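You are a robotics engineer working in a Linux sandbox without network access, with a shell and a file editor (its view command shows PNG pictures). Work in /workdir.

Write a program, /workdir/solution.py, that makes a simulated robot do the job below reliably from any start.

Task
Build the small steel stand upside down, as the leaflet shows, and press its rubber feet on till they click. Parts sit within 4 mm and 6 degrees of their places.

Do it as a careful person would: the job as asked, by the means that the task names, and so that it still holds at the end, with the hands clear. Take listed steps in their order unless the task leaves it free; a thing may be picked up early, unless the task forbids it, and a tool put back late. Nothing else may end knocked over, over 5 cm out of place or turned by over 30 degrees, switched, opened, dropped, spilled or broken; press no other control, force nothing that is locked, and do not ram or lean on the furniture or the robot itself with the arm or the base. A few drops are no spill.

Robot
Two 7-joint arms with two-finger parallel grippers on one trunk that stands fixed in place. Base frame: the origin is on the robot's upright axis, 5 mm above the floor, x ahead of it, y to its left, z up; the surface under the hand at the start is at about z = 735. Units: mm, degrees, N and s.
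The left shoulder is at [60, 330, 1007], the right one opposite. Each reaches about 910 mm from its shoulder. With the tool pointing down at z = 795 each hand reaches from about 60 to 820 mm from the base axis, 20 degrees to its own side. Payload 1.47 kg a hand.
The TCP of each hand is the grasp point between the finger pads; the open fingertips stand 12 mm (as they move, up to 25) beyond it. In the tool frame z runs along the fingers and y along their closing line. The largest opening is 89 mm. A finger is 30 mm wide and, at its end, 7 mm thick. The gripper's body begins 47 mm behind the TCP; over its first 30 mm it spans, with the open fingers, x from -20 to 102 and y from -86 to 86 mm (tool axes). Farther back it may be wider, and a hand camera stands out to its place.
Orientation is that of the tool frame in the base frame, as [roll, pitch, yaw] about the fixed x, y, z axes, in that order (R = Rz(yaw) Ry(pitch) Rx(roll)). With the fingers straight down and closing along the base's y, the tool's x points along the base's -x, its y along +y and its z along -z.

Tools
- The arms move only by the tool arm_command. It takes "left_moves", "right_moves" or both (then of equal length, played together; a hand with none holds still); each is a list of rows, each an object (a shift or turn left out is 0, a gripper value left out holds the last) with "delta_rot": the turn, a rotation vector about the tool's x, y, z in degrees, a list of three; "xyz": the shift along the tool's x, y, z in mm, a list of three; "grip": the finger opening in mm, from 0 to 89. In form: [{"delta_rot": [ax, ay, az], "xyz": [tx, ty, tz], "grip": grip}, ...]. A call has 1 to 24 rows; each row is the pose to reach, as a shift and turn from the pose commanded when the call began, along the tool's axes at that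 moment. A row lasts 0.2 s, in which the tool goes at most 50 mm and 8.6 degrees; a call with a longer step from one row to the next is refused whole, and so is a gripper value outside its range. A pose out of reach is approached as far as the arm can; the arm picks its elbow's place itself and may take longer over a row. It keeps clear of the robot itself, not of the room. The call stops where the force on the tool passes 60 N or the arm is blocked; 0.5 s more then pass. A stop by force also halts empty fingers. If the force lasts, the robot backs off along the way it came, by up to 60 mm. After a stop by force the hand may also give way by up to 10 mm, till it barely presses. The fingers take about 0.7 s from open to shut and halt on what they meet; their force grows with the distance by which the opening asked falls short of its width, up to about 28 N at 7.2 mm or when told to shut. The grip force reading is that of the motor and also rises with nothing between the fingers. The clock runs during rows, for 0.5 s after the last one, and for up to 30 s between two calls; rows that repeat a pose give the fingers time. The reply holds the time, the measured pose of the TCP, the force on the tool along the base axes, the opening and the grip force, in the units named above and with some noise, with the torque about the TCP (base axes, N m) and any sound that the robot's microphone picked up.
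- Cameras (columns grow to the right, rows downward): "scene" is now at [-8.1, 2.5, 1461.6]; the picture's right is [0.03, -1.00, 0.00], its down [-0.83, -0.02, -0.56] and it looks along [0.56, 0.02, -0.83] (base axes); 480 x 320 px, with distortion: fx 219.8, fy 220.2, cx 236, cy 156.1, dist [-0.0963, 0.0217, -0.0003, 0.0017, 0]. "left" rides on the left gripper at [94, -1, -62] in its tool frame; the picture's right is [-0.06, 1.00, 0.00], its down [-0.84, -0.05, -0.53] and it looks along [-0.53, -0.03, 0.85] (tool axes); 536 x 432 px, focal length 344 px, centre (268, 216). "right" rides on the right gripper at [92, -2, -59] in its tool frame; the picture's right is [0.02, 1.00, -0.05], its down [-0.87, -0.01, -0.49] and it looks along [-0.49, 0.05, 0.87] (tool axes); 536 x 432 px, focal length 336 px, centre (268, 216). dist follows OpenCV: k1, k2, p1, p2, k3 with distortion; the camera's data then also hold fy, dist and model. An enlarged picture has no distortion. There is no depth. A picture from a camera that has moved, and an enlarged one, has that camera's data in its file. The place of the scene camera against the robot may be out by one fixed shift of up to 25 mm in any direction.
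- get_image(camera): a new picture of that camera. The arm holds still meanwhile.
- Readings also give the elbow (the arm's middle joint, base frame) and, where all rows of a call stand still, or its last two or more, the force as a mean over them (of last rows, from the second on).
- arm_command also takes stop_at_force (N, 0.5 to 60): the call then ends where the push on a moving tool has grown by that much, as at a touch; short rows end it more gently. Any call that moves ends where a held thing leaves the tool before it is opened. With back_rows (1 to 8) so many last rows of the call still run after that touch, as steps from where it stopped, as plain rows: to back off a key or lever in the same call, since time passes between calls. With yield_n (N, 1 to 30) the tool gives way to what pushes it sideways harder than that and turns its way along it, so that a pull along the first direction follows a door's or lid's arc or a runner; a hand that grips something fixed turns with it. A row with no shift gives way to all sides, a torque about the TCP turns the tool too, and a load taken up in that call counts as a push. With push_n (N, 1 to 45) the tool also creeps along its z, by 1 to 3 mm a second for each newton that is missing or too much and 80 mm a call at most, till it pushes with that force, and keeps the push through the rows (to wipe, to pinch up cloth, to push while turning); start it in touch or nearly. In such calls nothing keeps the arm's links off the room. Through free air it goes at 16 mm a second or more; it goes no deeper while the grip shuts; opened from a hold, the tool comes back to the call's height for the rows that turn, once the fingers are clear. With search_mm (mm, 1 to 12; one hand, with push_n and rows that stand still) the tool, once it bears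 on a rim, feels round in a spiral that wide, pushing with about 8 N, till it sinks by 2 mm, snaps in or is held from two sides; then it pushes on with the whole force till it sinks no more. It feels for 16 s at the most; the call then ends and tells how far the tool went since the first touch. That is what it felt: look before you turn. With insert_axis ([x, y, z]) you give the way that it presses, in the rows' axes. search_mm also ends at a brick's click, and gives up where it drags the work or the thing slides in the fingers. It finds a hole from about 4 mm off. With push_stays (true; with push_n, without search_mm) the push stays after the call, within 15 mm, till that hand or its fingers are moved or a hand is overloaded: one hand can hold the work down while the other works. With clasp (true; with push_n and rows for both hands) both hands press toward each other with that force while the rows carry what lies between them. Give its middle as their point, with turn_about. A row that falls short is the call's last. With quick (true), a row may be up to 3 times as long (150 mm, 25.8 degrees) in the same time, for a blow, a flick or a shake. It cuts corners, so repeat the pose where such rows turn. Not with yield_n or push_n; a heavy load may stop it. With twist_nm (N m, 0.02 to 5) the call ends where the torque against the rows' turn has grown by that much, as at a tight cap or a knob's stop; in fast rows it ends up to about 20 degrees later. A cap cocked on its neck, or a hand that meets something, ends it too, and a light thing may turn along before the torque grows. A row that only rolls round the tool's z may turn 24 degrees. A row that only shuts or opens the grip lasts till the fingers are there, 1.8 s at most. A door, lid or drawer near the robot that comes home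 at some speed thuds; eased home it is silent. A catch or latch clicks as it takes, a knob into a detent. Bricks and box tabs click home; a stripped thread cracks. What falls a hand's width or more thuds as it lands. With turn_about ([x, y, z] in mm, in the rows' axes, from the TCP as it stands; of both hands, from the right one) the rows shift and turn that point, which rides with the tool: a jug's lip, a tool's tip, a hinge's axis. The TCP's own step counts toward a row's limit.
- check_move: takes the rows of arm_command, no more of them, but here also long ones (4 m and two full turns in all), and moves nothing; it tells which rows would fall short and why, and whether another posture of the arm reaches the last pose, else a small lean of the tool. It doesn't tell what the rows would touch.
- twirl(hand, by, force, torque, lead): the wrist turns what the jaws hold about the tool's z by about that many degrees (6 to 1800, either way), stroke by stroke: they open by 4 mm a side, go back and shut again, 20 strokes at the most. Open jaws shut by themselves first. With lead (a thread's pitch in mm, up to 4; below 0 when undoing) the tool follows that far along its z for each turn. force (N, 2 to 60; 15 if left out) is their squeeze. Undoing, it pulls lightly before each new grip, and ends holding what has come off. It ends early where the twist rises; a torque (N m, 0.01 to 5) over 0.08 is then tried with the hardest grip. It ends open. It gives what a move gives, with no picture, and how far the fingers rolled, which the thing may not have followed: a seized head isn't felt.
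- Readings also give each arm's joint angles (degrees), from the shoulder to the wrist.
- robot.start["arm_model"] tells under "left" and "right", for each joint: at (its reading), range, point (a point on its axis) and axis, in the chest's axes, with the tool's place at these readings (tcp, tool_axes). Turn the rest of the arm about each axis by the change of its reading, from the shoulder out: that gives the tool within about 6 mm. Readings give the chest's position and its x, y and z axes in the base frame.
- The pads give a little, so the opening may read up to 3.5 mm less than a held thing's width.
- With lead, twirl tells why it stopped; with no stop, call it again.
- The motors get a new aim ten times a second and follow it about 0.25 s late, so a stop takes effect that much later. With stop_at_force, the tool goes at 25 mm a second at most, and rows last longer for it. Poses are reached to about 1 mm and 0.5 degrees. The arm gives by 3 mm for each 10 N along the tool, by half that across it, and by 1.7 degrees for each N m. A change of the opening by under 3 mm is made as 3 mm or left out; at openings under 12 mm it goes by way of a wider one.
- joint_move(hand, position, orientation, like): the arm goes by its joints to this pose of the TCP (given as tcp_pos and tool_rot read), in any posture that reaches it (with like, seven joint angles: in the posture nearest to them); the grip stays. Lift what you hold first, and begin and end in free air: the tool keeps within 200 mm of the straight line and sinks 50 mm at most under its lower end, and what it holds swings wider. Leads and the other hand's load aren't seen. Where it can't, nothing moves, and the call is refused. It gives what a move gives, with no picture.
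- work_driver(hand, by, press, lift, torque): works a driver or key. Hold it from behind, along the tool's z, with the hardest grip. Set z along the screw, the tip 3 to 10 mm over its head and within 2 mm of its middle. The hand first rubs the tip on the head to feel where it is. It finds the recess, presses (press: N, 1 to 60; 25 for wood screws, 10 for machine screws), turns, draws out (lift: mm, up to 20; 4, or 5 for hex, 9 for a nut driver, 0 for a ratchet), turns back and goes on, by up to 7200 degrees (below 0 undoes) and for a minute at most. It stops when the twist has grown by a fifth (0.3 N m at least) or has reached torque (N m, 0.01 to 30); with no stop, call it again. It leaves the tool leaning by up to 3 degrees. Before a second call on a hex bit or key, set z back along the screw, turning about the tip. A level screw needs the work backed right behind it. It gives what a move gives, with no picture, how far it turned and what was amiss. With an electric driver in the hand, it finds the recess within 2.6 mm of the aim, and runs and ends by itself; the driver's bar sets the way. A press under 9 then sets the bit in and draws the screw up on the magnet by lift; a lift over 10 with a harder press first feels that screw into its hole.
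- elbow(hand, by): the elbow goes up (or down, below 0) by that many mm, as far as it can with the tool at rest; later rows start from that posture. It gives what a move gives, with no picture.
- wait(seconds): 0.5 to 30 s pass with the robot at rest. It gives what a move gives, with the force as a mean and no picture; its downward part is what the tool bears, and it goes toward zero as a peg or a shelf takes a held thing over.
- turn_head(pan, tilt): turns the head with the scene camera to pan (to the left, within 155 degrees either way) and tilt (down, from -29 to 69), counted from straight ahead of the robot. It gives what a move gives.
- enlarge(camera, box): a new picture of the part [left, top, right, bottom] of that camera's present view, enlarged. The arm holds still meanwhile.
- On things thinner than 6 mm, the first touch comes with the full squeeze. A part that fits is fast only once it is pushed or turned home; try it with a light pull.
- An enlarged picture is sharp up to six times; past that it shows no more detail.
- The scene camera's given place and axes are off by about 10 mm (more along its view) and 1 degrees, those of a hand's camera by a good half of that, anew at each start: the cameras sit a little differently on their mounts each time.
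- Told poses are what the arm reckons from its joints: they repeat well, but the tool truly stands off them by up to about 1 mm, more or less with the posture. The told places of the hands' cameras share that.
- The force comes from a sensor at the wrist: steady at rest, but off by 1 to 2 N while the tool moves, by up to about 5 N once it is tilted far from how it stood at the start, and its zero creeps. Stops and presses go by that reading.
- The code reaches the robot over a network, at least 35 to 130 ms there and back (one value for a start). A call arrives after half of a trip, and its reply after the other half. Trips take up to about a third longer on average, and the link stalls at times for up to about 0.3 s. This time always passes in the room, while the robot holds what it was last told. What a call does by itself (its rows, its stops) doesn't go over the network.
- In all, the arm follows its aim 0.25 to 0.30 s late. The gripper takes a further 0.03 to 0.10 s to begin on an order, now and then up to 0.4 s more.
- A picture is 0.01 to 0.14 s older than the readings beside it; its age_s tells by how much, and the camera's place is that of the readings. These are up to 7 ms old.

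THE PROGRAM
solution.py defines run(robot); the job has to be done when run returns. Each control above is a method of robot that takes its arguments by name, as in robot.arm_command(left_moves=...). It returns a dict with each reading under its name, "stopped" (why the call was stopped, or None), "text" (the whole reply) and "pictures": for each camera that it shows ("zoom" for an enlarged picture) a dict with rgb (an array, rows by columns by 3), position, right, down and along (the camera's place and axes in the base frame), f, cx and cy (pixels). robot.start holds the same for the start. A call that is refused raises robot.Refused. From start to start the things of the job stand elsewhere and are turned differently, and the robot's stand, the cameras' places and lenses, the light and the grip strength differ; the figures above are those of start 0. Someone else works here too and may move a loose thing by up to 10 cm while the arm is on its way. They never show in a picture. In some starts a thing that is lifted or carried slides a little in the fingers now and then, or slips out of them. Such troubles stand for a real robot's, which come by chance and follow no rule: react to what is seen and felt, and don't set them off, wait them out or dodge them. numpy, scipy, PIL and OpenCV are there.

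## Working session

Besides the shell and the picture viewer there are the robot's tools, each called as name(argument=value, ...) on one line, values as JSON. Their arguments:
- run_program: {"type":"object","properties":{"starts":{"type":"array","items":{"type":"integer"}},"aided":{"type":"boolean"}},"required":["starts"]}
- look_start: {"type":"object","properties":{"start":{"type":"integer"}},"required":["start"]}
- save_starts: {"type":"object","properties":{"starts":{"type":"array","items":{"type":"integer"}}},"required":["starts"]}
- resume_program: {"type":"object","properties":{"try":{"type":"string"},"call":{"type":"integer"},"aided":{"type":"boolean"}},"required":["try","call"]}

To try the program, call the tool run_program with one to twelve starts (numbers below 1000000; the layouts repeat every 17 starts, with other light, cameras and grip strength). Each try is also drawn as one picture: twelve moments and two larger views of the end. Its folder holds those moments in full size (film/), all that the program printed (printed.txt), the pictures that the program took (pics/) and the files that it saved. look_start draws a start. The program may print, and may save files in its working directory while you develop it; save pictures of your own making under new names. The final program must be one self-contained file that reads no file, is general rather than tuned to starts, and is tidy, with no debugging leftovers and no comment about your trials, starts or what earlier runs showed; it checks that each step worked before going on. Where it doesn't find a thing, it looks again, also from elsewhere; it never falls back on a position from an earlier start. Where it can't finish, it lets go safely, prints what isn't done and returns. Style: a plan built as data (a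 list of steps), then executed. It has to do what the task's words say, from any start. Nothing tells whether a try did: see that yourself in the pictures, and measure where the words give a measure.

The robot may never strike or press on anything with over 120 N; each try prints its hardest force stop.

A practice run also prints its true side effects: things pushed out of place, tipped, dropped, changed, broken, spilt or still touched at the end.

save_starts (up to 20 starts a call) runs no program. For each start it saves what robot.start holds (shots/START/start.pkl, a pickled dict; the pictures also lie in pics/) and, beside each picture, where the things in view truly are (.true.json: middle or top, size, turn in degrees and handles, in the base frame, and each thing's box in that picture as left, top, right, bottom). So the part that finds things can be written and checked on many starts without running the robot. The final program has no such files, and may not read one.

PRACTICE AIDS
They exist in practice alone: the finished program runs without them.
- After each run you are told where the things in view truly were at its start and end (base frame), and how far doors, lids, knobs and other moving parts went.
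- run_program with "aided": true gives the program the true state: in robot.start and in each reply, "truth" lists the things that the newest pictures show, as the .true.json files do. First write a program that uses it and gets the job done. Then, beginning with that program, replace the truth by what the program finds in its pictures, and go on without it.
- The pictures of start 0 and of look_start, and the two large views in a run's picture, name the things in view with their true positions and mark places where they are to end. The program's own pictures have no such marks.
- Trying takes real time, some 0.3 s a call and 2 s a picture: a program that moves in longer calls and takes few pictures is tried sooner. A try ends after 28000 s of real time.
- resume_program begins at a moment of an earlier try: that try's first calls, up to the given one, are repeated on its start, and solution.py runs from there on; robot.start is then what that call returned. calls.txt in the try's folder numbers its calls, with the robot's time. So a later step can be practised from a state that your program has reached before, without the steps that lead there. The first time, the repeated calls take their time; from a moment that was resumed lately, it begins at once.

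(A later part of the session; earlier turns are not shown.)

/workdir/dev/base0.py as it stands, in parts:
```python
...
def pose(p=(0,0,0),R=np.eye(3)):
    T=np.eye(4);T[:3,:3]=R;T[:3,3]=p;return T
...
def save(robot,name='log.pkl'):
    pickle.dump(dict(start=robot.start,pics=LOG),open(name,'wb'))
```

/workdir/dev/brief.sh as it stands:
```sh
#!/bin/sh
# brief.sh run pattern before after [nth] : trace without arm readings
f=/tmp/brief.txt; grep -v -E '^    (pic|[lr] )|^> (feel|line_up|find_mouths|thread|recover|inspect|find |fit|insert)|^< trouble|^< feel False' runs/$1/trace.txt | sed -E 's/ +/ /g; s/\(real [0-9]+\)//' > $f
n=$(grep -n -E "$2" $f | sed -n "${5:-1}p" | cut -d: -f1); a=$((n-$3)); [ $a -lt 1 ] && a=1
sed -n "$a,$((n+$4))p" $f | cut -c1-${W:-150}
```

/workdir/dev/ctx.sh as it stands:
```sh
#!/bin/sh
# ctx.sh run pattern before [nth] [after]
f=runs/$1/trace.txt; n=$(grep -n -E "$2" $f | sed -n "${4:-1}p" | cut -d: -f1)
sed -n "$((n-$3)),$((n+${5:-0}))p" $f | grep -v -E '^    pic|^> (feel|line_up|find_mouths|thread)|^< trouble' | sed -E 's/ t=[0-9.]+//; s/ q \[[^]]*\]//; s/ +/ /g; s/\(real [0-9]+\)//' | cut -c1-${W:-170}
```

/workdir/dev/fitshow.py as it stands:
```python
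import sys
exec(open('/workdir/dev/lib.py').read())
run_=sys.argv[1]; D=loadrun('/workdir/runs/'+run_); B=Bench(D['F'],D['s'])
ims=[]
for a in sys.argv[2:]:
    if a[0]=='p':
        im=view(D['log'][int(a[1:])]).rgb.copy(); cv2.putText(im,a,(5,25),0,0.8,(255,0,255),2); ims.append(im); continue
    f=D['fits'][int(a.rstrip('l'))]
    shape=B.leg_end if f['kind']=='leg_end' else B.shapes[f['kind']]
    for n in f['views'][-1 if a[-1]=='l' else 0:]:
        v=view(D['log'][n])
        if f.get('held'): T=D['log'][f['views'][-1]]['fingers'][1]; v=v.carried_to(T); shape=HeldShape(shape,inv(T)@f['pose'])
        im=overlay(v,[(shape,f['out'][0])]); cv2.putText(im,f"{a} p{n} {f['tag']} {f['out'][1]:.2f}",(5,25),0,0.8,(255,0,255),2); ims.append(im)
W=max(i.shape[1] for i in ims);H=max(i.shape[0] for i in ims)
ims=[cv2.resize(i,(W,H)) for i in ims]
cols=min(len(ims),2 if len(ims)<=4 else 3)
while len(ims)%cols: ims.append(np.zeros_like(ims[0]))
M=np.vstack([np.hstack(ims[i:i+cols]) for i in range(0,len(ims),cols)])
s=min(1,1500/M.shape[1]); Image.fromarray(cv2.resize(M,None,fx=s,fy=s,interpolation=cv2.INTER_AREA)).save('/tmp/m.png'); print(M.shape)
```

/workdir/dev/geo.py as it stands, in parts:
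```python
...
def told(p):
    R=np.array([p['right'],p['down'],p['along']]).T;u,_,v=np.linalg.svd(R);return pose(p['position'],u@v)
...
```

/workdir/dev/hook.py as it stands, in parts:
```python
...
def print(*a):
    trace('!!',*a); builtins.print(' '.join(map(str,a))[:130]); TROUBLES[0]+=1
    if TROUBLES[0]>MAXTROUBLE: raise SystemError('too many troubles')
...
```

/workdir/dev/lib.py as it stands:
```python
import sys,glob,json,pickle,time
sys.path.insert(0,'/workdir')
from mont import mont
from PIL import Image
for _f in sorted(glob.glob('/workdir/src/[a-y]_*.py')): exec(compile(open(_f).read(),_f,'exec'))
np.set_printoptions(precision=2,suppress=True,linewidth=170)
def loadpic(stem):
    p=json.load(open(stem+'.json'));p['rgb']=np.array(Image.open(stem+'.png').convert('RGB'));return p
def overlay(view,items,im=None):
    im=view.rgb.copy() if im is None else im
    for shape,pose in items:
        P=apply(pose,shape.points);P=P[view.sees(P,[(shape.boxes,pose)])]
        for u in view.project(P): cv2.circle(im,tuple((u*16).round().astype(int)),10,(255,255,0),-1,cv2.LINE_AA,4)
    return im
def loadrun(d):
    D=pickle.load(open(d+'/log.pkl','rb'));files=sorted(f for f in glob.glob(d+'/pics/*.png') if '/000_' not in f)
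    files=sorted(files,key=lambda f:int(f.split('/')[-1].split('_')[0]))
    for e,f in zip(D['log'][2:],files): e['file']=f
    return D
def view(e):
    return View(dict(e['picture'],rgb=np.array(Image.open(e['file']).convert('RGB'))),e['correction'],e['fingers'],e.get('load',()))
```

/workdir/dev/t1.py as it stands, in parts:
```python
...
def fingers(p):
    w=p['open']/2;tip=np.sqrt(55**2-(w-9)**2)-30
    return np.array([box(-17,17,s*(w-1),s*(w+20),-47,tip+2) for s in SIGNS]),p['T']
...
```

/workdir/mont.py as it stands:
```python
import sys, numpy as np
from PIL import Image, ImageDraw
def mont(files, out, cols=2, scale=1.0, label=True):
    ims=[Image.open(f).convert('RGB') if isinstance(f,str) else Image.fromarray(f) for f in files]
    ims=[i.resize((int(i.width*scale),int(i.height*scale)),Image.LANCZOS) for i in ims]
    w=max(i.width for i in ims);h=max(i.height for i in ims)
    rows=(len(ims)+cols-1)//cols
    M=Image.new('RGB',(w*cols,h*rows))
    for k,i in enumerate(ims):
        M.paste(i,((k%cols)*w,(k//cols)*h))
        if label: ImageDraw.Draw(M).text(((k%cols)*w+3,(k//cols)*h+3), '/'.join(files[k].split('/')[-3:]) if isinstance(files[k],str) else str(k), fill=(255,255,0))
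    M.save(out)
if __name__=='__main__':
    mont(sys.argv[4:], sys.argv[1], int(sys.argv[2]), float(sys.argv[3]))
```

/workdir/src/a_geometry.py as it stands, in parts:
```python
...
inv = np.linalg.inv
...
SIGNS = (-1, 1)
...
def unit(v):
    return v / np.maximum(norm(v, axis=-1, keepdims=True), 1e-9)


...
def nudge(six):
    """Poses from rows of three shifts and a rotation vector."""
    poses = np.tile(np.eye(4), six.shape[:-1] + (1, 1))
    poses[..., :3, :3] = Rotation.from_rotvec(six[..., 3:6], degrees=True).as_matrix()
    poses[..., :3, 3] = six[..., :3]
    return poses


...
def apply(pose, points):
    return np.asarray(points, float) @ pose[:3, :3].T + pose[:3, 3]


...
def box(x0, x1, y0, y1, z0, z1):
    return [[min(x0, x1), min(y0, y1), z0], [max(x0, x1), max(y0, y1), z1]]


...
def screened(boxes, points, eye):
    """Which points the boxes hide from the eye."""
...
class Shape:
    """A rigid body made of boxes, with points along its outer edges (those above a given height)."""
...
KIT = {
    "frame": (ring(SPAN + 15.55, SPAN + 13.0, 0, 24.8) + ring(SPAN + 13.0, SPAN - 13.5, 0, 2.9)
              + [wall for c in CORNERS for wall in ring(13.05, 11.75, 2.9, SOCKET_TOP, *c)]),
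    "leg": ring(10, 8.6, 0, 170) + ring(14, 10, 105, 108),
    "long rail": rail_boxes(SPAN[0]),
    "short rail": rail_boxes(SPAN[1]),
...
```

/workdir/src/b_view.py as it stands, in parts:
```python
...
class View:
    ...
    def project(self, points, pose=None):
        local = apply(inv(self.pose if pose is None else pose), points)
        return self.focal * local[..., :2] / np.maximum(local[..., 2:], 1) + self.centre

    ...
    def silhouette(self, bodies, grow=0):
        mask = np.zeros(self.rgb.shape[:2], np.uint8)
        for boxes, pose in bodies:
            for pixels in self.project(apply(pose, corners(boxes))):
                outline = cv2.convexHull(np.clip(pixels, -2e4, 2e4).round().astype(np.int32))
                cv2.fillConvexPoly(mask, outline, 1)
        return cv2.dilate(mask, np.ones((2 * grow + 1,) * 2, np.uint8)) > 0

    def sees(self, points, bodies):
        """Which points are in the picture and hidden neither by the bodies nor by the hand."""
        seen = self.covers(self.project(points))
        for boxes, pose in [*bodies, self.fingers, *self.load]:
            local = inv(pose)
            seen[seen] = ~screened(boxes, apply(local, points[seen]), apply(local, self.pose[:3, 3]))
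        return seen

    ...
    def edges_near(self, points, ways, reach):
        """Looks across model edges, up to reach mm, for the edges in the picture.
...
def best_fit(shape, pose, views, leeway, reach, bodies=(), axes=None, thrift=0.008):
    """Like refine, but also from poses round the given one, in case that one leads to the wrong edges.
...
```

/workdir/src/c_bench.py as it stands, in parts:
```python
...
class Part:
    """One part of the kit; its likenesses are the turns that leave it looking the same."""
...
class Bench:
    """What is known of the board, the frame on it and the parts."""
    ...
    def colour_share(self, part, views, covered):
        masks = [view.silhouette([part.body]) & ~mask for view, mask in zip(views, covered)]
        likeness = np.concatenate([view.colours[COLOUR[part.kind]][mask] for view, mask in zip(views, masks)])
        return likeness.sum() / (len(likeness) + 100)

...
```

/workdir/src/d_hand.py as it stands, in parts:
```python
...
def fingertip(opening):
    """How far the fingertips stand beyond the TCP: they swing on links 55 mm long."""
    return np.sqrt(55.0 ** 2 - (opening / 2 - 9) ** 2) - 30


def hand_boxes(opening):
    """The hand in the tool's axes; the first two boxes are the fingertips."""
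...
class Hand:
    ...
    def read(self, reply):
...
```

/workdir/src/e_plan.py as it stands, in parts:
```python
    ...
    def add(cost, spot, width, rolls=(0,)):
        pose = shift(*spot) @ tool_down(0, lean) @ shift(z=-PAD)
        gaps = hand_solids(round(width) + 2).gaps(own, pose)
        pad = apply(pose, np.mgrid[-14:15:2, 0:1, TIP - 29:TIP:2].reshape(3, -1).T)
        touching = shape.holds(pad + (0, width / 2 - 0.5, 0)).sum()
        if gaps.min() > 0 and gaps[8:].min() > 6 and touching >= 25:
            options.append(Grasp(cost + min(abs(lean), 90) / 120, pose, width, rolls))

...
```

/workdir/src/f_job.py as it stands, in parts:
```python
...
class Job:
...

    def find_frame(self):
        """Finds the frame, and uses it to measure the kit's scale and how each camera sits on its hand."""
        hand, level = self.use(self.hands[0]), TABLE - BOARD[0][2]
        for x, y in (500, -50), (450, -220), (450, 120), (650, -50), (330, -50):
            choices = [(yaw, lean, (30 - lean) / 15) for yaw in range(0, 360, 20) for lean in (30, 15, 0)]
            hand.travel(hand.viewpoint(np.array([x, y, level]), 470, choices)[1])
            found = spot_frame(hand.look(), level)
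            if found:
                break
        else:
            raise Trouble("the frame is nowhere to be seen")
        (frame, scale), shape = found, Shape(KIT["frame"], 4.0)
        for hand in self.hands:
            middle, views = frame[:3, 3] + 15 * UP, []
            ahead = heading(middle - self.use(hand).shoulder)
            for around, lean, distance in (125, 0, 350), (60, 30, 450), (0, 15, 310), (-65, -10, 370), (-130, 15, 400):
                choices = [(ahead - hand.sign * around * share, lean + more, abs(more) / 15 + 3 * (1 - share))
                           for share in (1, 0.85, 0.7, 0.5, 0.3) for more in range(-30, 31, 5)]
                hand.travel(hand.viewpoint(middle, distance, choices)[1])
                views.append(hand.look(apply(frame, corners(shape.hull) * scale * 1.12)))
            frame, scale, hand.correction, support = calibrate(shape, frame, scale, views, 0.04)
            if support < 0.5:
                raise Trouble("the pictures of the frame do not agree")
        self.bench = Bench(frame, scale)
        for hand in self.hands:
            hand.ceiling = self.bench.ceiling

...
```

```bash
cd /workdir; dev/brief.sh 019_start45 '^!! fit sleeve 2' 9 44 | grep -v -E 'find_mouths|line_up'; echo ....; dev/brief.sh 019_start45 '^!! fit foot 4' 1 40 | grep -v -E 'find_mouths|line_up'
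```

```text
< inspect [326.99 144.37 758.64] [327. 144.4 738.6] z[ 0. -0. 1.] yaw -68.1
> pick sleeve cost 0.8 left w25 lean -15 [ 3. 0. 43.] open 45/39 
 FIT 80 pick sleeve sup 0.82 d [ 0.52 -0.85 2.48] [-0. -0. -0.61] pics [135]
 FIT 82 insert sleeve sup 0.82 d [-0.5 1.03 -0.37] [0.03 0.72 0.26] pics [136, 137]
 FIT 83 insert sleeve sup 0.77 d [-0.11 1.11 -0.82] [-0. -0. 0.] pics [136, 137]
!! fit sleeve 2: the sleeve has slid too far in the fingers
> set_down [419.2 178.9 740.8] z[ 0. -0. 1.] yaw -93.2 
 FIT 85 set_down sleeve sup 0.87 d [-0.68 -0.13 0.36] [0.02 0.77 0.15] pics [138, 139]
 FIT 86 set_down sleeve sup 0.81 d [-0.24 -0.08 -0.12] [ 0. -0. 0.] pics [138, 139]
< feel True [ 0.32 -0.78 6.51] [ 0.01 -0.23 -0.13]
 FIT 87 inspect sleeve sup 0.83 d [-0.11 2.66 -3.1 ] [ 0.22 -0.03 -0.37] pics [141, 142, 143]
< inspect [419.49 180.75 759.31] [419.5 180.8 739.2] z[0. 0. 1.] yaw -3.7
> pick sleeve cost 0.7 left w25 lean 0 [ 0. 0. 46.] open 45/39 
 FIT 88 pick sleeve sup 0.78 d [-0.57 -1.94 2.09] [ 0. -0. -0.07] pics [146]
 FIT 90 insert sleeve sup 0.73 d [-0.2 0.99 -0.9 ] [-0.02 0.22 0.4 ] pics [147, 148]
 FIT 91 insert sleeve sup 0.72 d [-0.12 1.06 -0.97] [ 0.01 -0. 0.01] pics [147, 148]
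!! fit sleeve 2: the sleeve has slid too far in the fingers
> set_down [576.7 130. 740.7] z[ 0. -0. 1.] yaw -93.2 
 FIT 93 set_down sleeve sup 0.82 d [-0.24 -0.34 0.14] [ 0.09 -0.01 0.35] pics [149, 150]
 FIT 94 set_down sleeve sup 0.81 d [-0.23 -0.31 0.13] [ 0. -0. 0.] pics [149, 150]
< feel True [0.55 0.22 6.87] [-0.07 -0.13 0.09]
 FIT 95 inspect sleeve sup 0.86 d [-2.23 -0.91 -4.05] [ 0.39 -0.25 -0.65] pics [152, 153, 154]
< inspect [382.55 288.29 758.8 ] [382.5 288.3 738.7] z[-0. -0. 1.] yaw -15.1
> pick sleeve cost 0.9 left w25 lean -30 [16. 0. 44.] open 45/39 
 FIT 96 pick sleeve sup 0.78 d [ 0.07 -2.06 2.32] [-0. -0. -0.28] pics [157]
 FIT 98 insert sleeve sup 0.77 d [-0.46 0.81 -1.02] [-0.15 0.7 0.09] pics [158, 159]
 FIT 99 insert sleeve sup 0.66 d [ 0.18 0.88 -0.71] [-0. -0. 0.] pics [158, 159]
 FIT 101 thread sleeve sup 0.80 d [-1.89 -0.17 -2. ] [-0.23 0.71 0.14] pics [160]
 FIT 102 thread sleeve sup 0.79 d [-1.42 -0.04 -1.94] [-0. -0. 0.01] pics [160]
< thread sleeve True
< feel True [ 0.59 -0.76 14.57] [-0.27 0.23 -0.29]
!! fit sleeve 2: the sleeve stuck above its seat
> set_down [364.9 282.1 741. ] z[ 0. -0. 1.] yaw -48.2 
 FIT 103 set_down sleeve sup 0.40 d [-0.7 0.29 -1.93] [-0.04 0.68 0.02] pics [161, 162]
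 FIT 104 set_down sleeve sup 0.40 d [-0.43 0.3 -2.24] [-0. -0. 0.] pics [161, 162]
< feel True [-0.1 -0.32 25.57] [-0.25 0.17 0.05]
 FIT 105 inspect sleeve sup 0.32 d [0.26 1.95 8.35] [ 0.99 -0.39 -0.3 ] pics [164, 165, 166]
> forget sleeve [364.7 281.63 781.64] 
!! fit sleeve 2: the sleeve was not where it seemed to be
< find sleeve False [577. 130. 763.]t0 [ 596. -232. 765.]t0 [366. 284. 761.]t0
 FIT 107 inspect sleeve sup 0.92 d [-0.68 -0.31 -2.23] [ 0.78 -0.25 -2.21] pics [171, 172, 173]
....
> forget foot [377.51 350.66 748.88] 
!! fit foot 4: the foot was no longer there
< find foot False [378. 352. 738.]t8
 FIT 165 inspect foot sup 0.68 d [-1.92 -0.03 -2.32] [ 7.75 -3.28 -0.36] pics [248, 249, 250]
< inspect [375.92 351.68 735.24] [375.9 351.7 725.5] z[-0. 0. 1.] yaw -97.5
> pick foot cost 1.5 left w27 lean -15 [-6. 0. 32.] open 47/41 
 FIT 166 pick foot sup 0.38 d [-0.01 1.02 0.56] [-0. -0.01 -0.35] pics [253]
 FIT 168 insert foot sup 0.65 d [ 1.34 1.17 -4.3 ] [-0.02 -1.29 0.04] pics [254, 255]
 FIT 169 insert foot sup 0.63 d [ 0.89 1.13 -3.55] [ 0. -0.01 -0. ] pics [254, 255]
!! fit foot 4: the foot has slid too far in the fingers
> set_down [419.2 178.9 740.8] z[ 0. -0. 1.] yaw -93.2 
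 FIT 171 set_down foot sup 0.66 d [-0.74 -0.01 1.69] [-0.54 2.53 0.2 ] pics [256, 257]
 FIT 172 set_down foot sup 0.66 d [ 1.43 -0.56 -1.89] [-0. -0. 0.] pics [256, 257]
< feel True [-0.08 0.19 6.1 ] [ 0.11 -0.23 0.05]
 FIT 173 inspect foot sup 0.73 d [ 0.99 0.48 -2.61] [-0.51 0.2 -0.63] pics [259, 260, 261]
< inspect [420.16 179.59 749.08] [420.2 179.6 739.3] z[0. 0. 1.] yaw -3.8
> pick foot cost 0.4 left w27 lean 0 [ 0. 0. 28.] open 47/41 
 FIT 174 pick foot sup 0.76 d [-0.68 -1.46 1.5 ] [-0.01 0. -0.04] pics [264]
!! fit foot 4: the left arm stopped in row 10 (left hand): the held thing left the tool; the commanded pose is now the measured one
> forget foot [412.94 61.97 963.87] 
< find foot False [414. 75. 750.]t1
 FIT 176 inspect foot sup 0.67 d [-1.58 0.36 -1.73] [ 1.14 -0.72 0.11] pics [269, 270, 271]
< inspect [412.84 75.22 748.73] [412.8 75.2 739. ] z[0. 0. 1.] yaw -62.5
> pick foot cost 1.7 right w27 lean -30 [16. 0. 33.] open 47/41 
 FIT 177 pick foot sup 0.75 d [ 1.32 -1.07 1.28] [-0. -0. 0.49] pics [274]
 FIT 179 insert foot sup 0.82 d [-0.13 0.96 -2.3 ] [-0.21 0.01 0.29] pics [275, 276]
 FIT 180 insert foot sup 0.78 d [-0.08 1.09 -2.35] [-0.01 0. 0.01] pics [275, 276]
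 FIT 182 thread foot sup 0.72 d [-0.07 -0.77 0.38] [-0.21 -0.07 0.17] pics [277]
 FIT 183 thread foot sup 0.69 d [ 0.07 -0.63 0.28] [-0.01 -0. 0. ] pics [277]
< thread foot True
 FIT 184 insert foot sup 0.77 d [ 0.86 -0.42 -0.62] [ 0.17 0.15 -0.2 ] pics [278]
< insert foot 2 off [ 0.02 -0.28 0.99] tilt 0.1
> press 0 
```

```bash
cd /workdir; grep -n -E 'heard|^< insert foot|^> press' runs/019_start45/trace.txt | sed -E 's/tilt.* o / /' | cut -c1-140 | head -20; W=210 dev/ctx.sh 019_start45 '^< insert foot 3' 22 1 0; W=210 dev/ctx.sh 019_start45 '^!! fit sleeve 2: the sleeve stuck' 22 1 6
```

```text
1304:< insert foot 1 off [0.79 2.97 1.42] tilt 0.2
1394:< insert foot 3 off [0.44 0.81 8.26] tilt 1.0
1464:< insert foot 0 off [-2.03 -1.31  2.2 ] tilt 0.4
1615:    l #927 t=1481.4 [412.8  61.9 982.7]  0.0 ['heard: thud', 'stopped in row 10 (left hand): the held thing left the tool; the commande
1702:< insert foot 2 off [ 0.02 -0.28  0.99] tilt 0.1
1703:> press 0 (real 1718)
1710:    r #980 t=1563.7 [569.   17.6 938.9]  0.0 ['heard: snap', 'stopped in row 7 (right hand): the force on the tool changed by as much a
1713:> press 1 (real 1729)
1722:    r #988 t=1575.4 [ 560.  -195.5  938.4]  0.0 ['heard: snap']
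1724:> press 2 (real 1748)
1735:    r #998 t=1588.2 [411.3  28.2 938.5]  0.0 ['heard: snap']
1737:> press 3 (real 1774)
1751:> press 3 (real 1781)
1764:> press 3 (real 1786)
1777:> press 3 (real 1791)
1790:> press 3 (real 1795)
1803:> press 3 (real 1800)
< line_up [[0.18, 0.0, 0.93]]
 r #784 [ 401.9 -171.9 935.4] tilt [-41.5 2.5] yaw 87.6 d441 ey-268 F [-0.3 -1. -0.5] o 26.9 
< feel False [ 0.18 0.32 -0.87] [ 0.09 0.09 -0.02]
 FIT 149 thread foot sup 0.77 d [ 1.16 -0.05 -1.41] [ 0.18 -0.07 -0.08] pics [223]
 FIT 150 thread foot sup 0.74 d [ 1.08 -0.1 -1.32] [ 0. -0. 0.] pics [223]
< thread foot True
 r #786 [ 401.9 -173. 935.1] tilt [-41.5 2.4] yaw 87.6 d439 ey-269 F [-0.6 0.2 5.7] o 26.9 
< feel False [0.16 0.91 3.42] [0.09 0.02 0.05]
 r #787 [ 402. -173.7 935.5] tilt [-41.5 2.5] yaw 87.6 d439 ey-269 F [-0.6 -0.6 0. ] o 26.9 ['stopped in row 3 (right hand): the force on the tool changed by as much as was asked; the ']
< feel True [ 0.26 0.21 10.32] [ 0.09 0.09 -0.02]
 r #788 [ 402. -173.7 935.4] tilt [-41.4 2.5] yaw 87.6 d439 ey-269 F [-0.4 -0.6 -0.5] o 41.2 
 r #789 [ 403.2 -143.4 968.7] tilt [-41.4 2.5] yaw 87.6 d472 ey-260 F [-0.3 -0.8 -0.5] o 41.2 
 FIT 151 insert foot sup 0.27 d [ 3.62 -2.07 -1.23] [ 0.19 0.31 -1.19] pics [224]
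 r #791 [ 403.1 -143.8 991.2] tilt [-41.4 2.5] yaw 87.6 d480 ey-264 F [-0.7 -0.8 -1. ] o 41.2 
 r #792 [ 411.4 -234.2 1114.5] tilt [29.2 -5.3] yaw 79.8 d408 ey-453 F [-0.1 -0.6 -1. ] o 41.2 
 FIT 152 insert foot sup 0.47 d [-1.99 -0.73 -0.54] [ 0.81 0.12 -0.16] pics [224, 225]
< insert foot 3 off [0.44 0.81 8.26] tilt 1.0
 FIT 100 find_mouths leg_end sup 0.59 d [-0.05 -0.07 -0.07] [ 0.06 -0.03 0.04] pics [155, 156, 158, 159]
< find_mouths [ 0.1 0.3 53.6]
 l #542 [411.6 44.3 954. ] tilt [-29.7 1.1] yaw 87.7 d358 ey300 F [ 2.1 0.9 -2.1] o 24.8 
 l #543 [411.2 44.5 960.4] tilt [-30.2 1.4] yaw 87.3 d360 ey300 F [ 2.3 1.4 -2. ] o 24.8 
 l #544 [411.1 44.1 955.1] tilt [-29.7 1.1] yaw 87.7 d358 ey300 F [ 2.3 1.1 -1.9] o 24.8 
< line_up [[0.29, 0.17, 0.32]]
 l #545 [410.3 43.9 945.8] tilt [-29.7 1.3] yaw 87.2 d355 ey300 F [ 2.1 1.5 -1.9] o 24.8 
< feel False [-0.67 -0.2 -0.42] [ 0.22 -0.13 -0.28]
 FIT 101 thread sleeve sup 0.80 d [-1.89 -0.17 -2. ] [-0.23 0.71 0.14] pics [160]
 FIT 102 thread sleeve sup 0.79 d [-1.42 -0.04 -1.94] [-0. -0. 0.01] pics [160]
< thread sleeve True
 l #547 [411.6 43.6 914.8] tilt [-30.2 1.7] yaw 87.3 d347 ey302 F [ 1.2 0.8 -0.4] o 24.8 ['stopped in row 10 (left hand): the force on the tool changed by as much as was asked; the ']
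< feel True [ 0.59 -0.76 14.57] [-0.27 0.23 -0.29]
 l #548 [411.3 44.3 914.9] tilt [-30.3 1.4] yaw 87.8 d346 ey302 F [ 2.3 -0.4 -1. ] o 24.8 
!! fit sleeve 2: the sleeve stuck above its seat
> recover 
 l #549 [411.3 44.2 914.9] tilt [-30.3 1.4] yaw 87.8 d346 ey302 F [ 2.3 0.4 -1. ] o 24.8 
 l #550 [411. 43.8 985.1] tilt [-30.1 1.4] yaw 87.9 d371 ey301 F [ 2.2 1.4 -1.9] o 24.8 
< feel False [-0.3 -0.4 0.2] [ 0.2 -0.01 0.1 ]
> set_down [364.9 282.1 741. ] z[ 0. -0. 1.] yaw -48.2 
```

```bash
cd /workdir; python3 dev/fitshow.py 019_start45 149 152 165 166 p275 p276; grep -h '^< insert foot' runs/01[89]*/trace.txt | awk '{gsub(/[\[\]]/," ");print $8}' | tr '\n' ' '
```

```text
(1296, 1608, 3)
1.03 0.43 1.33 1.01 0.23 1.63 1.71 0.6 1.52 1.25 1.49 1.36 1.4 1.42 8.26 2.2 0.99 0.4 0.39 1.98 1.68 2.85 0.76 3.26 1.37 0.93 3.29 2.42 1.4 
```

View /tmp/m.png

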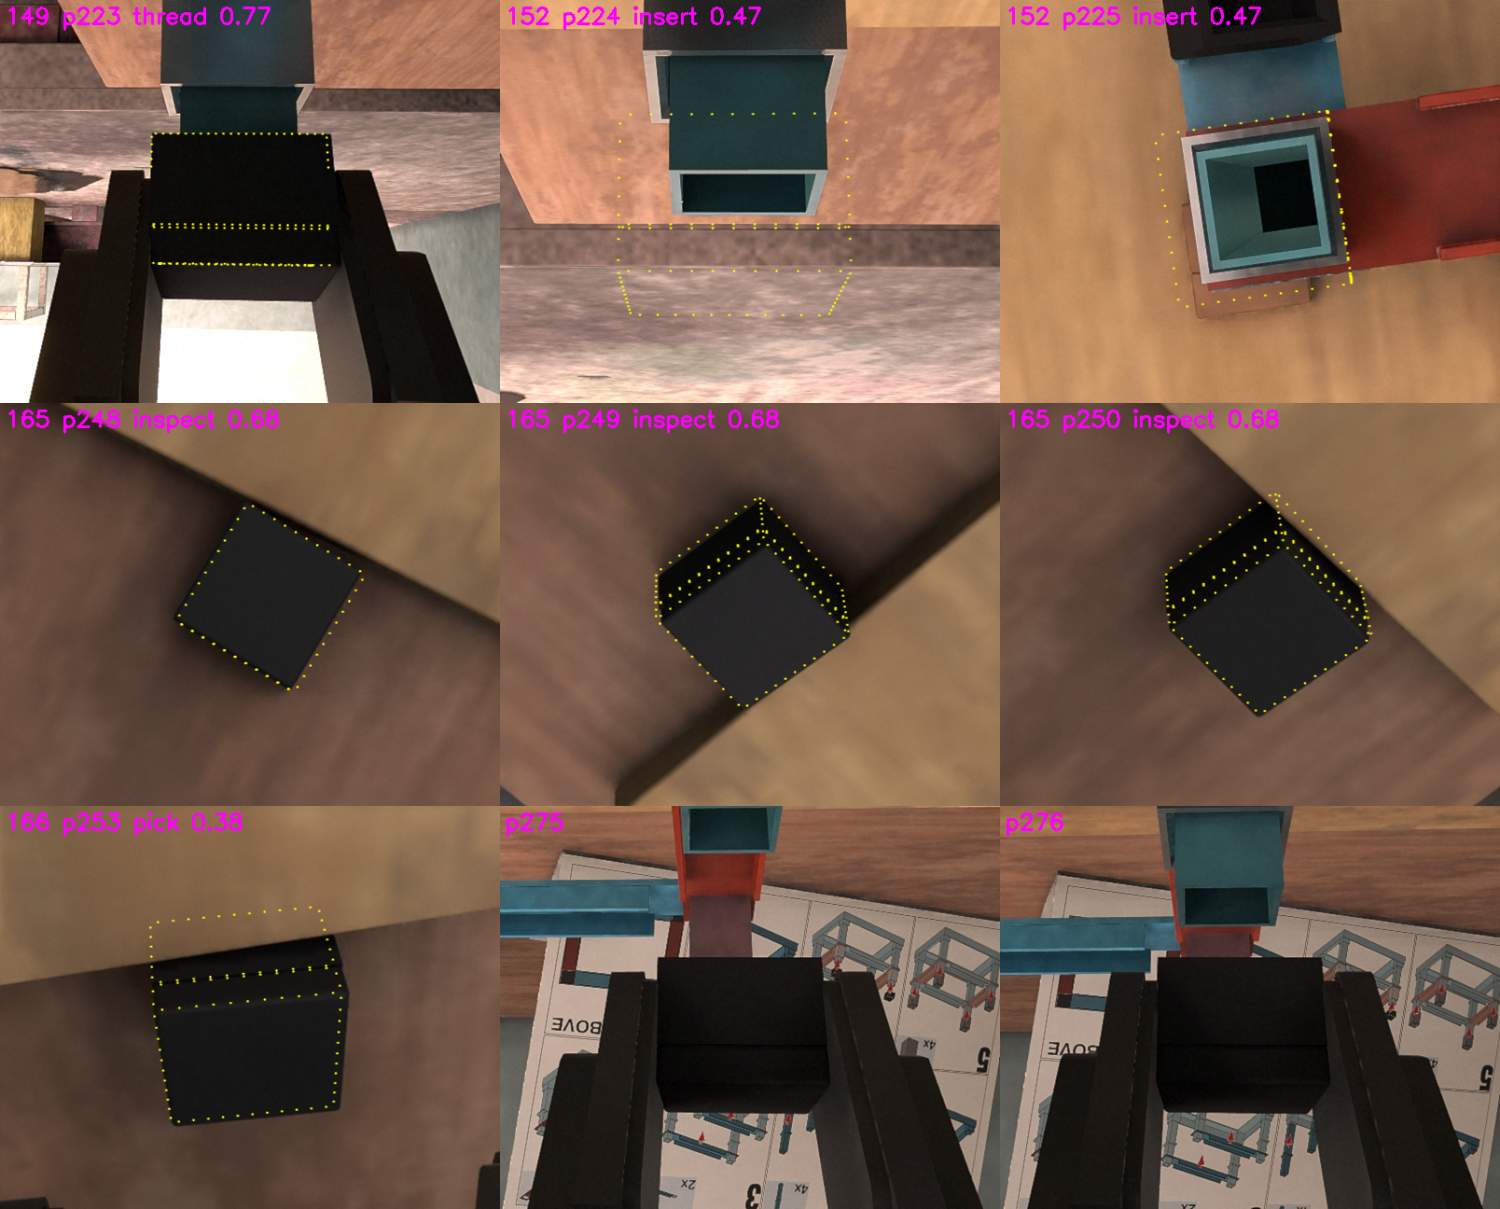

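```bash
cd /workdir/dev; cat > t13.py <<'E'
from lib import *
ims=[]
for r in '019_start45','019_start46','018_start35':
    D=loadrun('../runs/'+r);got=set()
    for n,e in enumerate(D['log']):
        if e['fingers'] is None or e['tag']!='inspect' or e['picture']['f']>500: continue
        o=2*e['fingers'][0][1,0,1]-1.5
        if (o>80) in got: continue
        got.add(o>80);v=view(e);sh=Shape(hand_boxes(o)[:4],1.0);T=e['fingers'][1]
        c=v.project(apply(T,(0,0,10)));x0,y0=int(c[0]-170),int(c[1]-70)
        im=cv2.resize(v.rgb[y0:y0+130,x0:x0+340],None,fx=2.2,fy=2.2,interpolation=cv2.INTER_CUBIC);im=(255*(im/255)**0.6).astype(np.uint8)
        P=apply(T,sh.points);P=P[~screened(sh.boxes,sh.points,apply(inv(T),v.pose[:3,3]))]
        for u in (v.project(P)[::2]-(x0,y0)+0.5)*2.2-0.5: cv2.circle(im,tuple((u*16).round().astype(int)),8,(255,255,0),-1,cv2.LINE_AA,4)
        ims.append(cv2.resize(im,(748,286)))
Image.fromarray(np.vstack([np.hstack(ims[i:i+2]) for i in range(0,6,2)])).save('/tmp/m.png')
E
python3 t13.py
```

```text
(no output)
```

View /tmp/m.png

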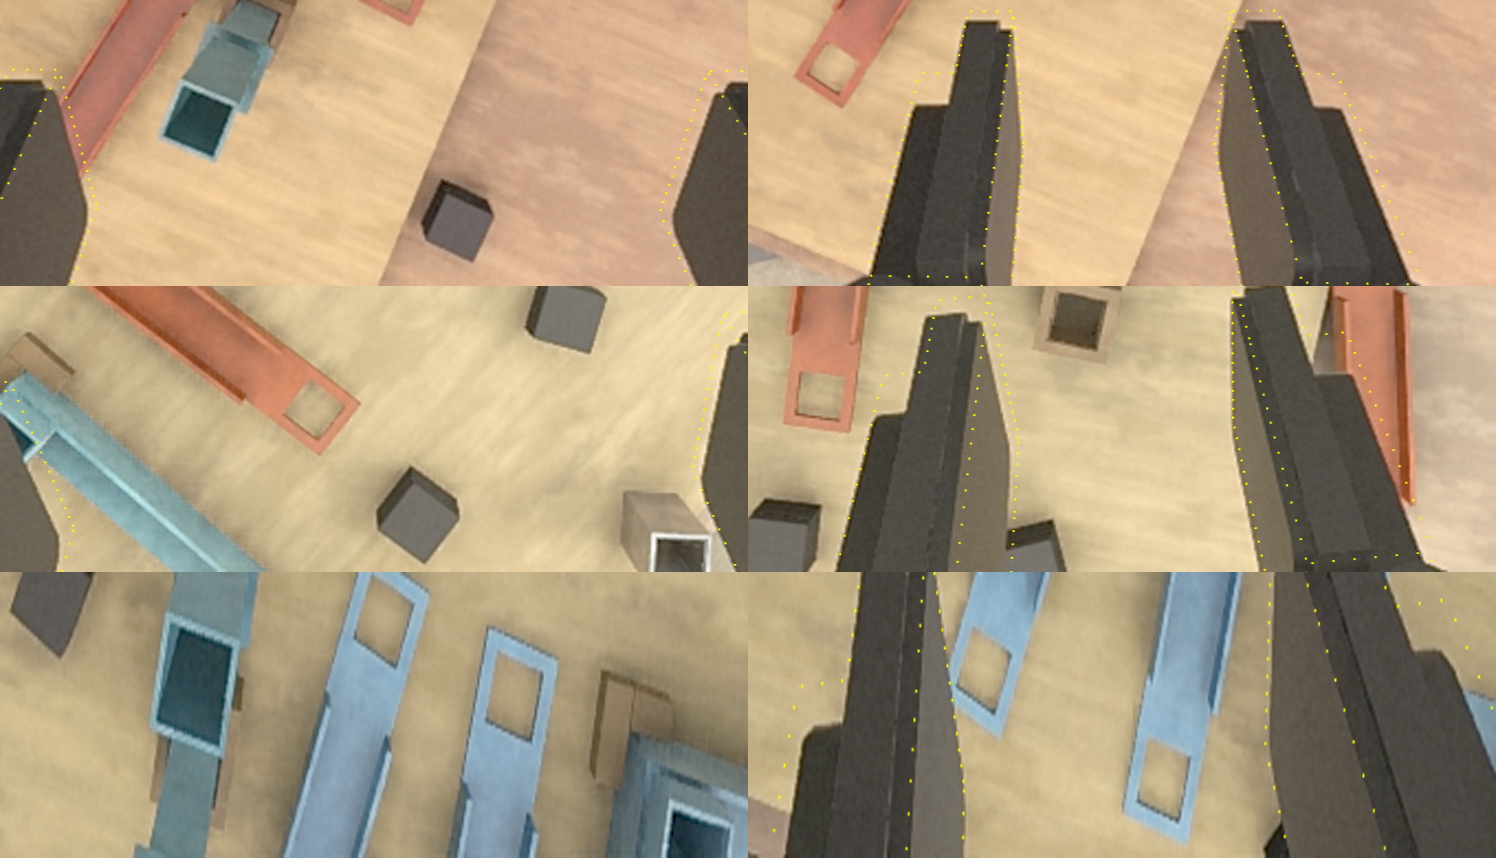

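```bash
cd /workdir/dev; cat > t14.py <<'E'
from lib import *
from scipy.optimize import least_squares
H=[]
for r in sorted(glob.glob('../runs/01[89]_*')):
    D=loadrun(r);by={}
    for n,e in enumerate(D['log']):
        if e['fingers'] is None or 'zoom' in e['file'] or e['tag']=='insert': continue
        o=2*e['fingers'][0][1,0,1]-1.5
        if o>20: by.setdefault(e['file'].split('_')[-1],{}).setdefault(int(o/8),[]).append((e,o))
    for s,d in by.items(): H.append((r[-7:]+s[0],[(view(e),o) for l in d.values() for e,o in l[-2:]]))
def lines(g,o):
    a,b,d,t1,a2,c,t2=g;tip=fingertip(o);h=o/2;u=np.linspace(0.1,0.9,10)[:,None];P=[];W=[]
    for s in SIGNS:
        for p,q in [((-a,s*(h+d),tip-b),(a,s*(h+d),tip-b)),((-a,s*(h+d),tip-b),(-a,s*(h+d),tip-25)),((a2,s*(h+t1),tip-c),(a2,s*(h+t2),tip-c)),((a2,s*(h+t2),tip-c),(a2,s*(h+t2),tip-12)),((a,s*(h+d),tip-b),(a,s*(h+d),tip-25))]:
            p,q=np.array(p),np.array(q);P.append(p+u*(q-p));W+=[unit(q-p)]*10
    return np.vstack(P),np.array(W)
x=np.r_[14,2,0,2,14.5,1,7,np.zeros(3*len(H))]
for reach in 2.5,1.8,1.2,0.8,0.5:
    M=[]
    for i,(n,vs) in enumerate(H):
        for v,o in vs:
            T=v.fingers[1];P,W=lines(x[:7],o);px,nr,ok=v.edges_near(apply(T,P)+v.pose[:3,:3]@x[7+3*i:10+3*i],W@T[:3,:3].T,reach);M.append((i,v,o,px,nr,ok))
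    def res(x): return np.concatenate([((v.project(apply(v.fingers[1],lines(x[:7],o)[0])+v.pose[:3,:3]@x[7+3*i:10+3*i])-px)*nr).sum(1)[ok] for i,v,o,px,nr,ok in M]+[x[7:]*0.1,[(x[3]-2)*10,(x[5]-0)*10]])
    r=least_squares(res,x,loss='soft_l1',f_scale=0.3,max_nfev=6);x=r.x;print(x[:7],np.median(abs(r.fun)))
for i,(n,vs) in enumerate(H): print(n,len(vs),x[7+3*i:10+3*i],end=' | ')
print(x[7:].reshape(-1,3).mean(0),x[7:].reshape(-1,3).std(0))
E
time python3 t14.py
```

```text
[14.76  1.37  0.11  2.   15.5   1.91  7.21] 0.5454111236063923
[14.74 -2.89  0.06  2.   15.89 -1.83  6.95] 0.4878347885607546
[14.72 -1.22  0.05  2.   15.9  -0.16  6.95] 0.47765519719237737
[14.68 -0.88  0.06  2.   15.9   0.22  6.94] 0.46006394678040474
[14.66 -1.19  0.06  2.   15.87 -0.08  6.94] 0.4254344489003996
start35r 6 [-0.09  0.08 -1.29] | start35l 4 [ 0.23  1.01 -1.21] | start37r 6 [-0.27  1.93 -1.5 ] | start37l 6 [ 0.27  0.88 -3.55] | start41r 7 [-0.33  1.25 -1.88] | start41l 5 [-0.06  1.03 -2.67] | start42r 8 [ 0.27  1.71 -3.99] | start42l 6 [-0.25  0.5  -0.79] | start40r 6 [-0.95  0.81  0.25] | start40l 6 [ 0.06  0.94 -3.71] | start43r 6 [ 0.78 -0.34 -3.2 ] | start43l 6 [ 0.47  0.62 -2.11] | start45r 6 [-0.01  1.45 -3.78] | start45l 6 [ 0.67  0.38 -4.36] | start46r 6 [-0.37  2.11 -3.89] | start46l 8 [-0.08  0.43 -1.57] | start58r 6 [ 0.11  1.49 -2.38] | start58l 5 [-0.08  0.36 -0.67] | start59r 6 [-0.57  1.8  -4.76] | start59l 6 [-0.61  1.06 -2.81] | [-0.04  0.97 -2.49] [0.42 0.63 1.36]
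real	0m24.919s
user	0m28.157s
sys	0m0.360s
```

```bash
cd /workdir/dev; cat > t15.py <<'E'
from lib import *
from scipy.optimize import least_squares
src=open('t14.py').read();exec(src[src.index('def lines'):src.index('x=np.r_')])
sh=Shape(KIT['frame'],4.0)
for r in sys.argv[1:]:
  D=loadrun('../runs/'+r);E=[e for e in D['log'] if e['tag']=='find_frame' and 'zoom' in e.get('file','')]
  for hand,es in zip(('right','left'),(E[:5],E[5:])):
    full=[e for e in D['log'] if e.get('file','').endswith(hand+'.png') and e['tag'] not in('find_frame','insert')];C=full[0]['correction']
    by={}
    for e in full:
        o=2*e['fingers'][0][1,0,1]-1.5
        if o>20: by[int(o/8)]=(view(e),o)
    V=[view(e) for e in es]
    def proj(v,P,x):
        l=apply(inv(v.told@C@nudge(x[6:12])),P);return v.focal*(1+x[13]/100)*l[:,:2]/l[:,2:]+v.centre
    def fr(x): return apply(D['F']@nudge(x[:6]),sh.points*(D['s']+x[12]/100))
    g=[14.7,0.5,0.05,2,15.5,0,6.95]
    for wf,sf in (0,0.001),(0,5),(1,0.001),(1,5):
        x=np.zeros(14)
        for reach in 3.5,2.5,1.8,1.2,0.8:
            M=[];N=[]
            for v,o in [(v,None) for v in V]+list(by.values()):
                w=copy.copy(v);w.pose=v.told@C@nudge(x[6:12]);w.focal=v.focal*(1+x[13]/100)
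                if o is None:
                    P=fr(x);k=np.flatnonzero(w.sees(P,[(sh.boxes*(D['s']+x[12]/100),D['F']@nudge(x[:6]))]));M.append((v,k,*w.edges_near(P[k],(sh.ways@D['F'][:3,:3].T)[k],reach)))
                else:
                    T=v.fingers[1];P,W=lines(g,o);P=apply(T,P);N.append((v,P,*w.edges_near(P,W@T[:3,:3].T,min(reach,2.5))))
            def r1(x): return np.concatenate([((proj(v,fr(x)[k],x)-px)*nr).sum(1)[ok] for v,k,px,nr,ok in M])
            def r2(x): return np.concatenate([((proj(v,P,x)-px)*nr).sum(1)[ok] for v,P,px,nr,ok in N])
            x=least_squares(lambda x:np.r_[r1(x),2*wf*r2(x),x[13]/sf,x[3:5]*100],x,loss='soft_l1',f_scale=0.3,max_nfev=8).x
        print(r[-7:],hand[0],'fingers' if wf else 'frame  ',f'df {x[13]:5.2f}% level {D["F"][2,3]+x[2]:.1f} s {D["s"]+x[12]/100:.4f}',x[6:9],f'res {np.median(abs(r1(x))):.2f} {np.median(abs(r2(x))):.2f}')
E
time python3 t15.py 019_start45 019_start40 018_start37
```

```text
start45 r frame   df  0.00% level 741.7 s 0.9664 [-0.08 -0.21  0.12] res 0.23 1.12
start45 r frame   df  0.61% level 741.9 s 0.9616 [-0.02 -0.15 -0.4 ] res 0.24 1.00
start45 r fingers df  0.00% level 742.0 s 0.9581 [ 0.02 -1.2   3.48] res 0.25 0.58
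start45 r fingers df  0.46% level 742.2 s 0.9546 [ 0.02 -1.19  3.05] res 0.24 0.57
start45 l frame   df -0.00% level 740.3 s 0.9721 [-0.06 -0.09  0.41] res 0.35 0.96
start45 l frame   df -1.71% level 740.4 s 0.9844 [-0.    0.64  1.78] res 0.34 0.94
start45 l fingers df -0.00% level 740.7 s 0.9635 [-0.94 -0.03  3.6 ] res 0.39 0.61
start45 l fingers df -1.89% level 740.5 s 0.9774 [-1.   -0.03  5.25] res 0.36 0.66
start40 r frame   df  0.00% level 759.2 s 0.9749 [ 0.01  0.27 -0.81] res 0.34 2.01
start40 r frame   df  0.16% level 759.2 s 0.9739 [-0.    0.27 -1.03] res 0.33 1.99
start40 r fingers df -0.00% level 759.1 s 0.9752 [ 1.43 -0.65 -0.71] res 0.32 0.31
start40 r fingers df -0.04% level 759.1 s 0.9755 [ 1.43 -0.65 -0.66] res 0.32 0.31
start40 l frame   df -0.00% level 759.2 s 0.9844 [-0.08 -0.02 -0.17] res 0.23 0.92
start40 l frame   df -0.31% level 759.1 s 0.9862 [-0.06  0.03  0.31] res 0.23 0.89
start40 l fingers df -0.00% level 759.4 s 0.9762 [-0.14 -0.69  3.2 ] res 0.24 0.28
start40 l fingers df -0.54% level 759.2 s 0.9800 [-0.13 -0.68  3.77] res 0.23 0.26
start37 r frame   df  0.00% level 747.8 s 0.9356 [ 0.03 -0.19  0.22] res 0.16 0.87
start37 r frame   df  0.35% level 747.8 s 0.9327 [ 0.02 -0.36  0.21] res 0.15 0.90
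start37 r fingers df  0.00% level 747.1 s 0.9355 [ 0.16 -2.09  1.1 ] res 0.18 0.63
start37 r fingers df  0.42% level 747.2 s 0.9326 [ 0.15 -2.11  0.7 ] res 0.17 0.66
start37 l frame   df -0.00% level 746.6 s 0.9451 [-0.09 -0.01 -0.41] res 0.26 1.23
start37 l frame   df -0.69% level 746.4 s 0.9497 [0.03 0.14 0.38] res 0.26 1.32
start37 l fingers df -0.00% level 747.0 s 0.9356 [-0.66 -0.64  3.4 ] res 0.27 0.42
start37 l fingers df -0.72% level 746.9 s 0.9406 [-0.68 -0.63  4.14] res 0.26 0.42
real	0m13.488s
user	0m22.343s
sys	0m0.228s
```

```bash
cd /workdir/dev; cat > t16.py <<'E'
exec(open('t14.py').read().split('def lines')[0])
def tips(o):
    h,tip=o/2,fingertip(o)
    return Shape([box(-w,w,s*(h+a),s*(h+b),tip-25,tip-c) for w,a,b,c in((14.7,0,2,0.5),(15.5,2,7,0)) for s in SIGNS],1.5,above=tip-14)
for n,vs in H:
    out=[];seen=set()
    for v,o in vs:
        if int(o/8) in seen: continue
        seen.add(int(o/8));T=v.fingers[1];p,s=best_fit(tips(o),T,[v],[2,2,3,.01,.01,.01],3.5);out.append(f"{o:.0f}:{((p-T)[:3,3]@v.pose[:3,:3]).round(1)}{s:.2f}")
    print(n,*out)
E
python3 t16.py
```

```text
start35r 89:[ 0.1 -1.1 -0.2]0.63 38:[-0.2 -0.4 -0.7]0.70 40:[ 0.2 -1.1 -0.2]0.61
start35l 89:[-0.1 -0.2 -0.9]0.33 38:[ 0.1  0.3 -0.1]0.65
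start37r 89:[ 0.7  0.4 -2. ]0.21 40:[-0.2  0.8 -0.5]0.50 44:[-0.4  1.   0.1]0.67
start37l 89:[ 0.  -0.1 -2.1]0.67 39:[ 0.3  0.2 -2.7]0.73 44:[ 0.1 -0.1 -2.3]0.69
start41r 89:[-0.4  0.3 -0.6]0.56 38:[-0.6  0.5 -0.5]0.78 50:[-0.4  0.3 -1.2]0.71 44:[-0.2  0.5 -0.9]0.68
start41l 89:[ 0.3 -0.2 -1.5]0.57 33:[-0.1  0.2 -1.2]0.70 44:[-0.1 -0.1 -1.5]0.71
start42r 89:[ 0.1  0.8 -2.5]0.66 39:[ 0.3  0.7 -2.7]0.71 50:[ 0.6  0.  -2.8]0.66 45:[ 0.4  0.5 -2.4]0.73
start42l 89:[-0.2 -0.6  0.3]0.68 39:[-0.2 -0.1 -0.3]0.73 47:[-0.6 -0.7 -0.2]0.69
start40r 89:[-0.3  0.2  3. ]0.44 45:[-1.1  0.2  1.3]0.66 34:[-0.8 -0.2  0.5]0.60
start40l 89:[ 0.3  0.  -3. ]0.62 34:[-0.1  0.5 -2.4]0.67 45:[ 0.1  0.5 -3.1]0.78
start43r 89:[ 0.4 -1.4 -1.7]0.58 40:[ 0.8 -1.2 -2.3]0.59 44:[ 1.  -0.6 -2.9]0.71
start43l 89:[ 0.3  0.2 -0.7]0.50 40:[ 0.4 -0.3 -0.6]0.73 44:[ 0.5 -0.5 -1.5]0.70
start45r 89:[-0.   0.4 -2.3]0.69 39:[-0.1  0.6 -3.4]0.67 45:[ 0.4  0.8 -2.3]0.64
start45l 89:[ 0.7 -0.5 -3. ]0.58 39:[ 0.7 -0.  -3.8]0.64 47:[ 0.6 -0.4 -3.1]0.62
start46r 89:[-0.4  0.9 -2.6]0.64 39:[ 0.1  1.1 -2.7]0.71 45:[-0.5  1.3 -2.9]0.69
start46l 89:[ 0.  -0.9 -0.1]0.65 39:[-0.1 -0.6 -1.1]0.66 45:[-0.  0. -0.]0.75 51:[-0.  -0.2 -0.2]0.73
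start58r 89:[ 0.2  0.7 -1. ]0.58 38:[ 0.4  0.8 -1.4]0.69 44:[ 0.2  0.5 -1.5]0.71
start58l 89:[ 0.  -0.7  0.6]0.62 39:[ 0.  -0.6  0.1]0.66 46:[-0.1 -0.3  0.8]0.68
start59r 89:[-0.4  0.6 -3.3]0.63 39:[-0.7  1.  -3.2]0.71 45:[-0.2  1.1 -3. ]0.75
start59l 89:[-0.6 -0.  -2. ]0.69 39:[-0.6  0.3 -1.6]0.71 45:[-0.6 -0.1 -1.5]0.75
```

```bash
cd /workdir/dev; cat > sup.py <<'E'
import sys,glob,pickle,numpy as np,collections
R=collections.defaultdict(list)
for f in glob.glob(f'/workdir/runs/{sys.argv[1]}*/log.pkl'):
    for x in pickle.load(open(f,'rb'))['fits']:
        if 'out' in x: R[x['kind'],'held' if x['held'] else x['tag']].append(x['out'][1])
for k in sorted(R): print(k,len(R[k]),np.sort(R[k])[:5].round(2),np.median(R[k]).round(2))
E
python3 sup.py '01[89]'
```

```text
('foot', 'held') 142 [0.45 0.45 0.46 0.47 0.48] 0.77
('foot', 'insert') 30 [0.27 0.47 0.6  0.68 0.71] 0.77
('foot', 'inspect') 43 [0.37 0.54 0.58 0.6  0.6 ] 0.77
('foot', 'pick') 40 [0.24 0.35 0.38 0.39 0.45] 0.76
('frame', 'find_mouths') 82 [0.44 0.55 0.57 0.58 0.58] 0.78
('leg', 'held') 82 [0.71 0.72 0.73 0.73 0.73] 0.81
('leg', 'insert') 44 [0.67 0.7  0.71 0.72 0.72] 0.76
('leg', 'inspect') 42 [0.77 0.78 0.79 0.79 0.79] 0.83
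('leg', 'pick') 42 [0.67 0.68 0.71 0.71 0.71] 0.79
('leg_end', 'find_mouths') 313 [0.   0.43 0.59 0.64 0.64] 0.91
('long rail', 'held') 49 [0.76 0.78 0.78 0.8  0.8 ] 0.88
('long rail', 'insert') 36 [0.29 0.31 0.31 0.35 0.36] 0.45
('long rail', 'inspect') 28 [0.65 0.68 0.72 0.72 0.73] 0.79
('long rail', 'pick') 28 [0.   0.   0.08 0.42 0.45] 0.62
('short rail', 'held') 39 [0.77 0.78 0.78 0.81 0.81] 0.87
('short rail', 'insert') 19 [0.33 0.44 0.45 0.5  0.54] 0.66
('short rail', 'inspect') 22 [0.74 0.77 0.79 0.8  0.8 ] 0.85
('short rail', 'pick') 22 [0.65 0.68 0.73 0.74 0.75] 0.77
('sleeve', 'held') 156 [0.4  0.4  0.66 0.66 0.69] 0.86
('sleeve', 'insert') 34 [0.6  0.62 0.63 0.7  0.71] 0.79
('sleeve', 'inspect') 49 [0.   0.   0.32 0.68 0.69] 0.86
('sleeve', 'pick') 41 [0.65 0.7  0.72 0.73 0.74] 0.8
```

```bash
cd /workdir/dev; cat > t17.py <<'E'
from lib import *
R=[]
for r in sorted(glob.glob('../runs/01[89]_*')):
    D=loadrun(r);B=Bench(D['F'],D['s'])
    for i,f in enumerate(D['fits']):
        if f.get('kind')=='foot' and not f['held']:
            V=[view(D['log'][n]) for n in f['views']];p=Part('foot',B.shapes['foot'],f['out'][0])
            R.append((round(float(B.colour_share(p,V,[v.silhouette([v.fingers]) for v in V])),2),r[-2:],i,f['tag'],round(float(f['out'][1]),2)))
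print(sorted(R)[:12])
E
python3 t17.py
```

```text
[(0.32, '46', 134, 'insert', 0.77), (0.33, '45', 151, 'insert', 0.27), (0.4, '45', 152, 'insert', 0.47), (0.66, '43', 140, 'pick', 0.76), (0.71, '45', 176, 'inspect', 0.67), (0.73, '35', 127, 'inspect', 0.84), (0.73, '58', 129, 'inspect', 0.85), (0.75, '59', 114, 'inspect', 0.88), (0.77, '37', 117, 'inspect', 0.84), (0.81, '42', 112, 'pick', 0.8), (0.81, '43', 148, 'inspect', 0.6), (0.81, '43', 149, 'inspect', 0.6)]
```

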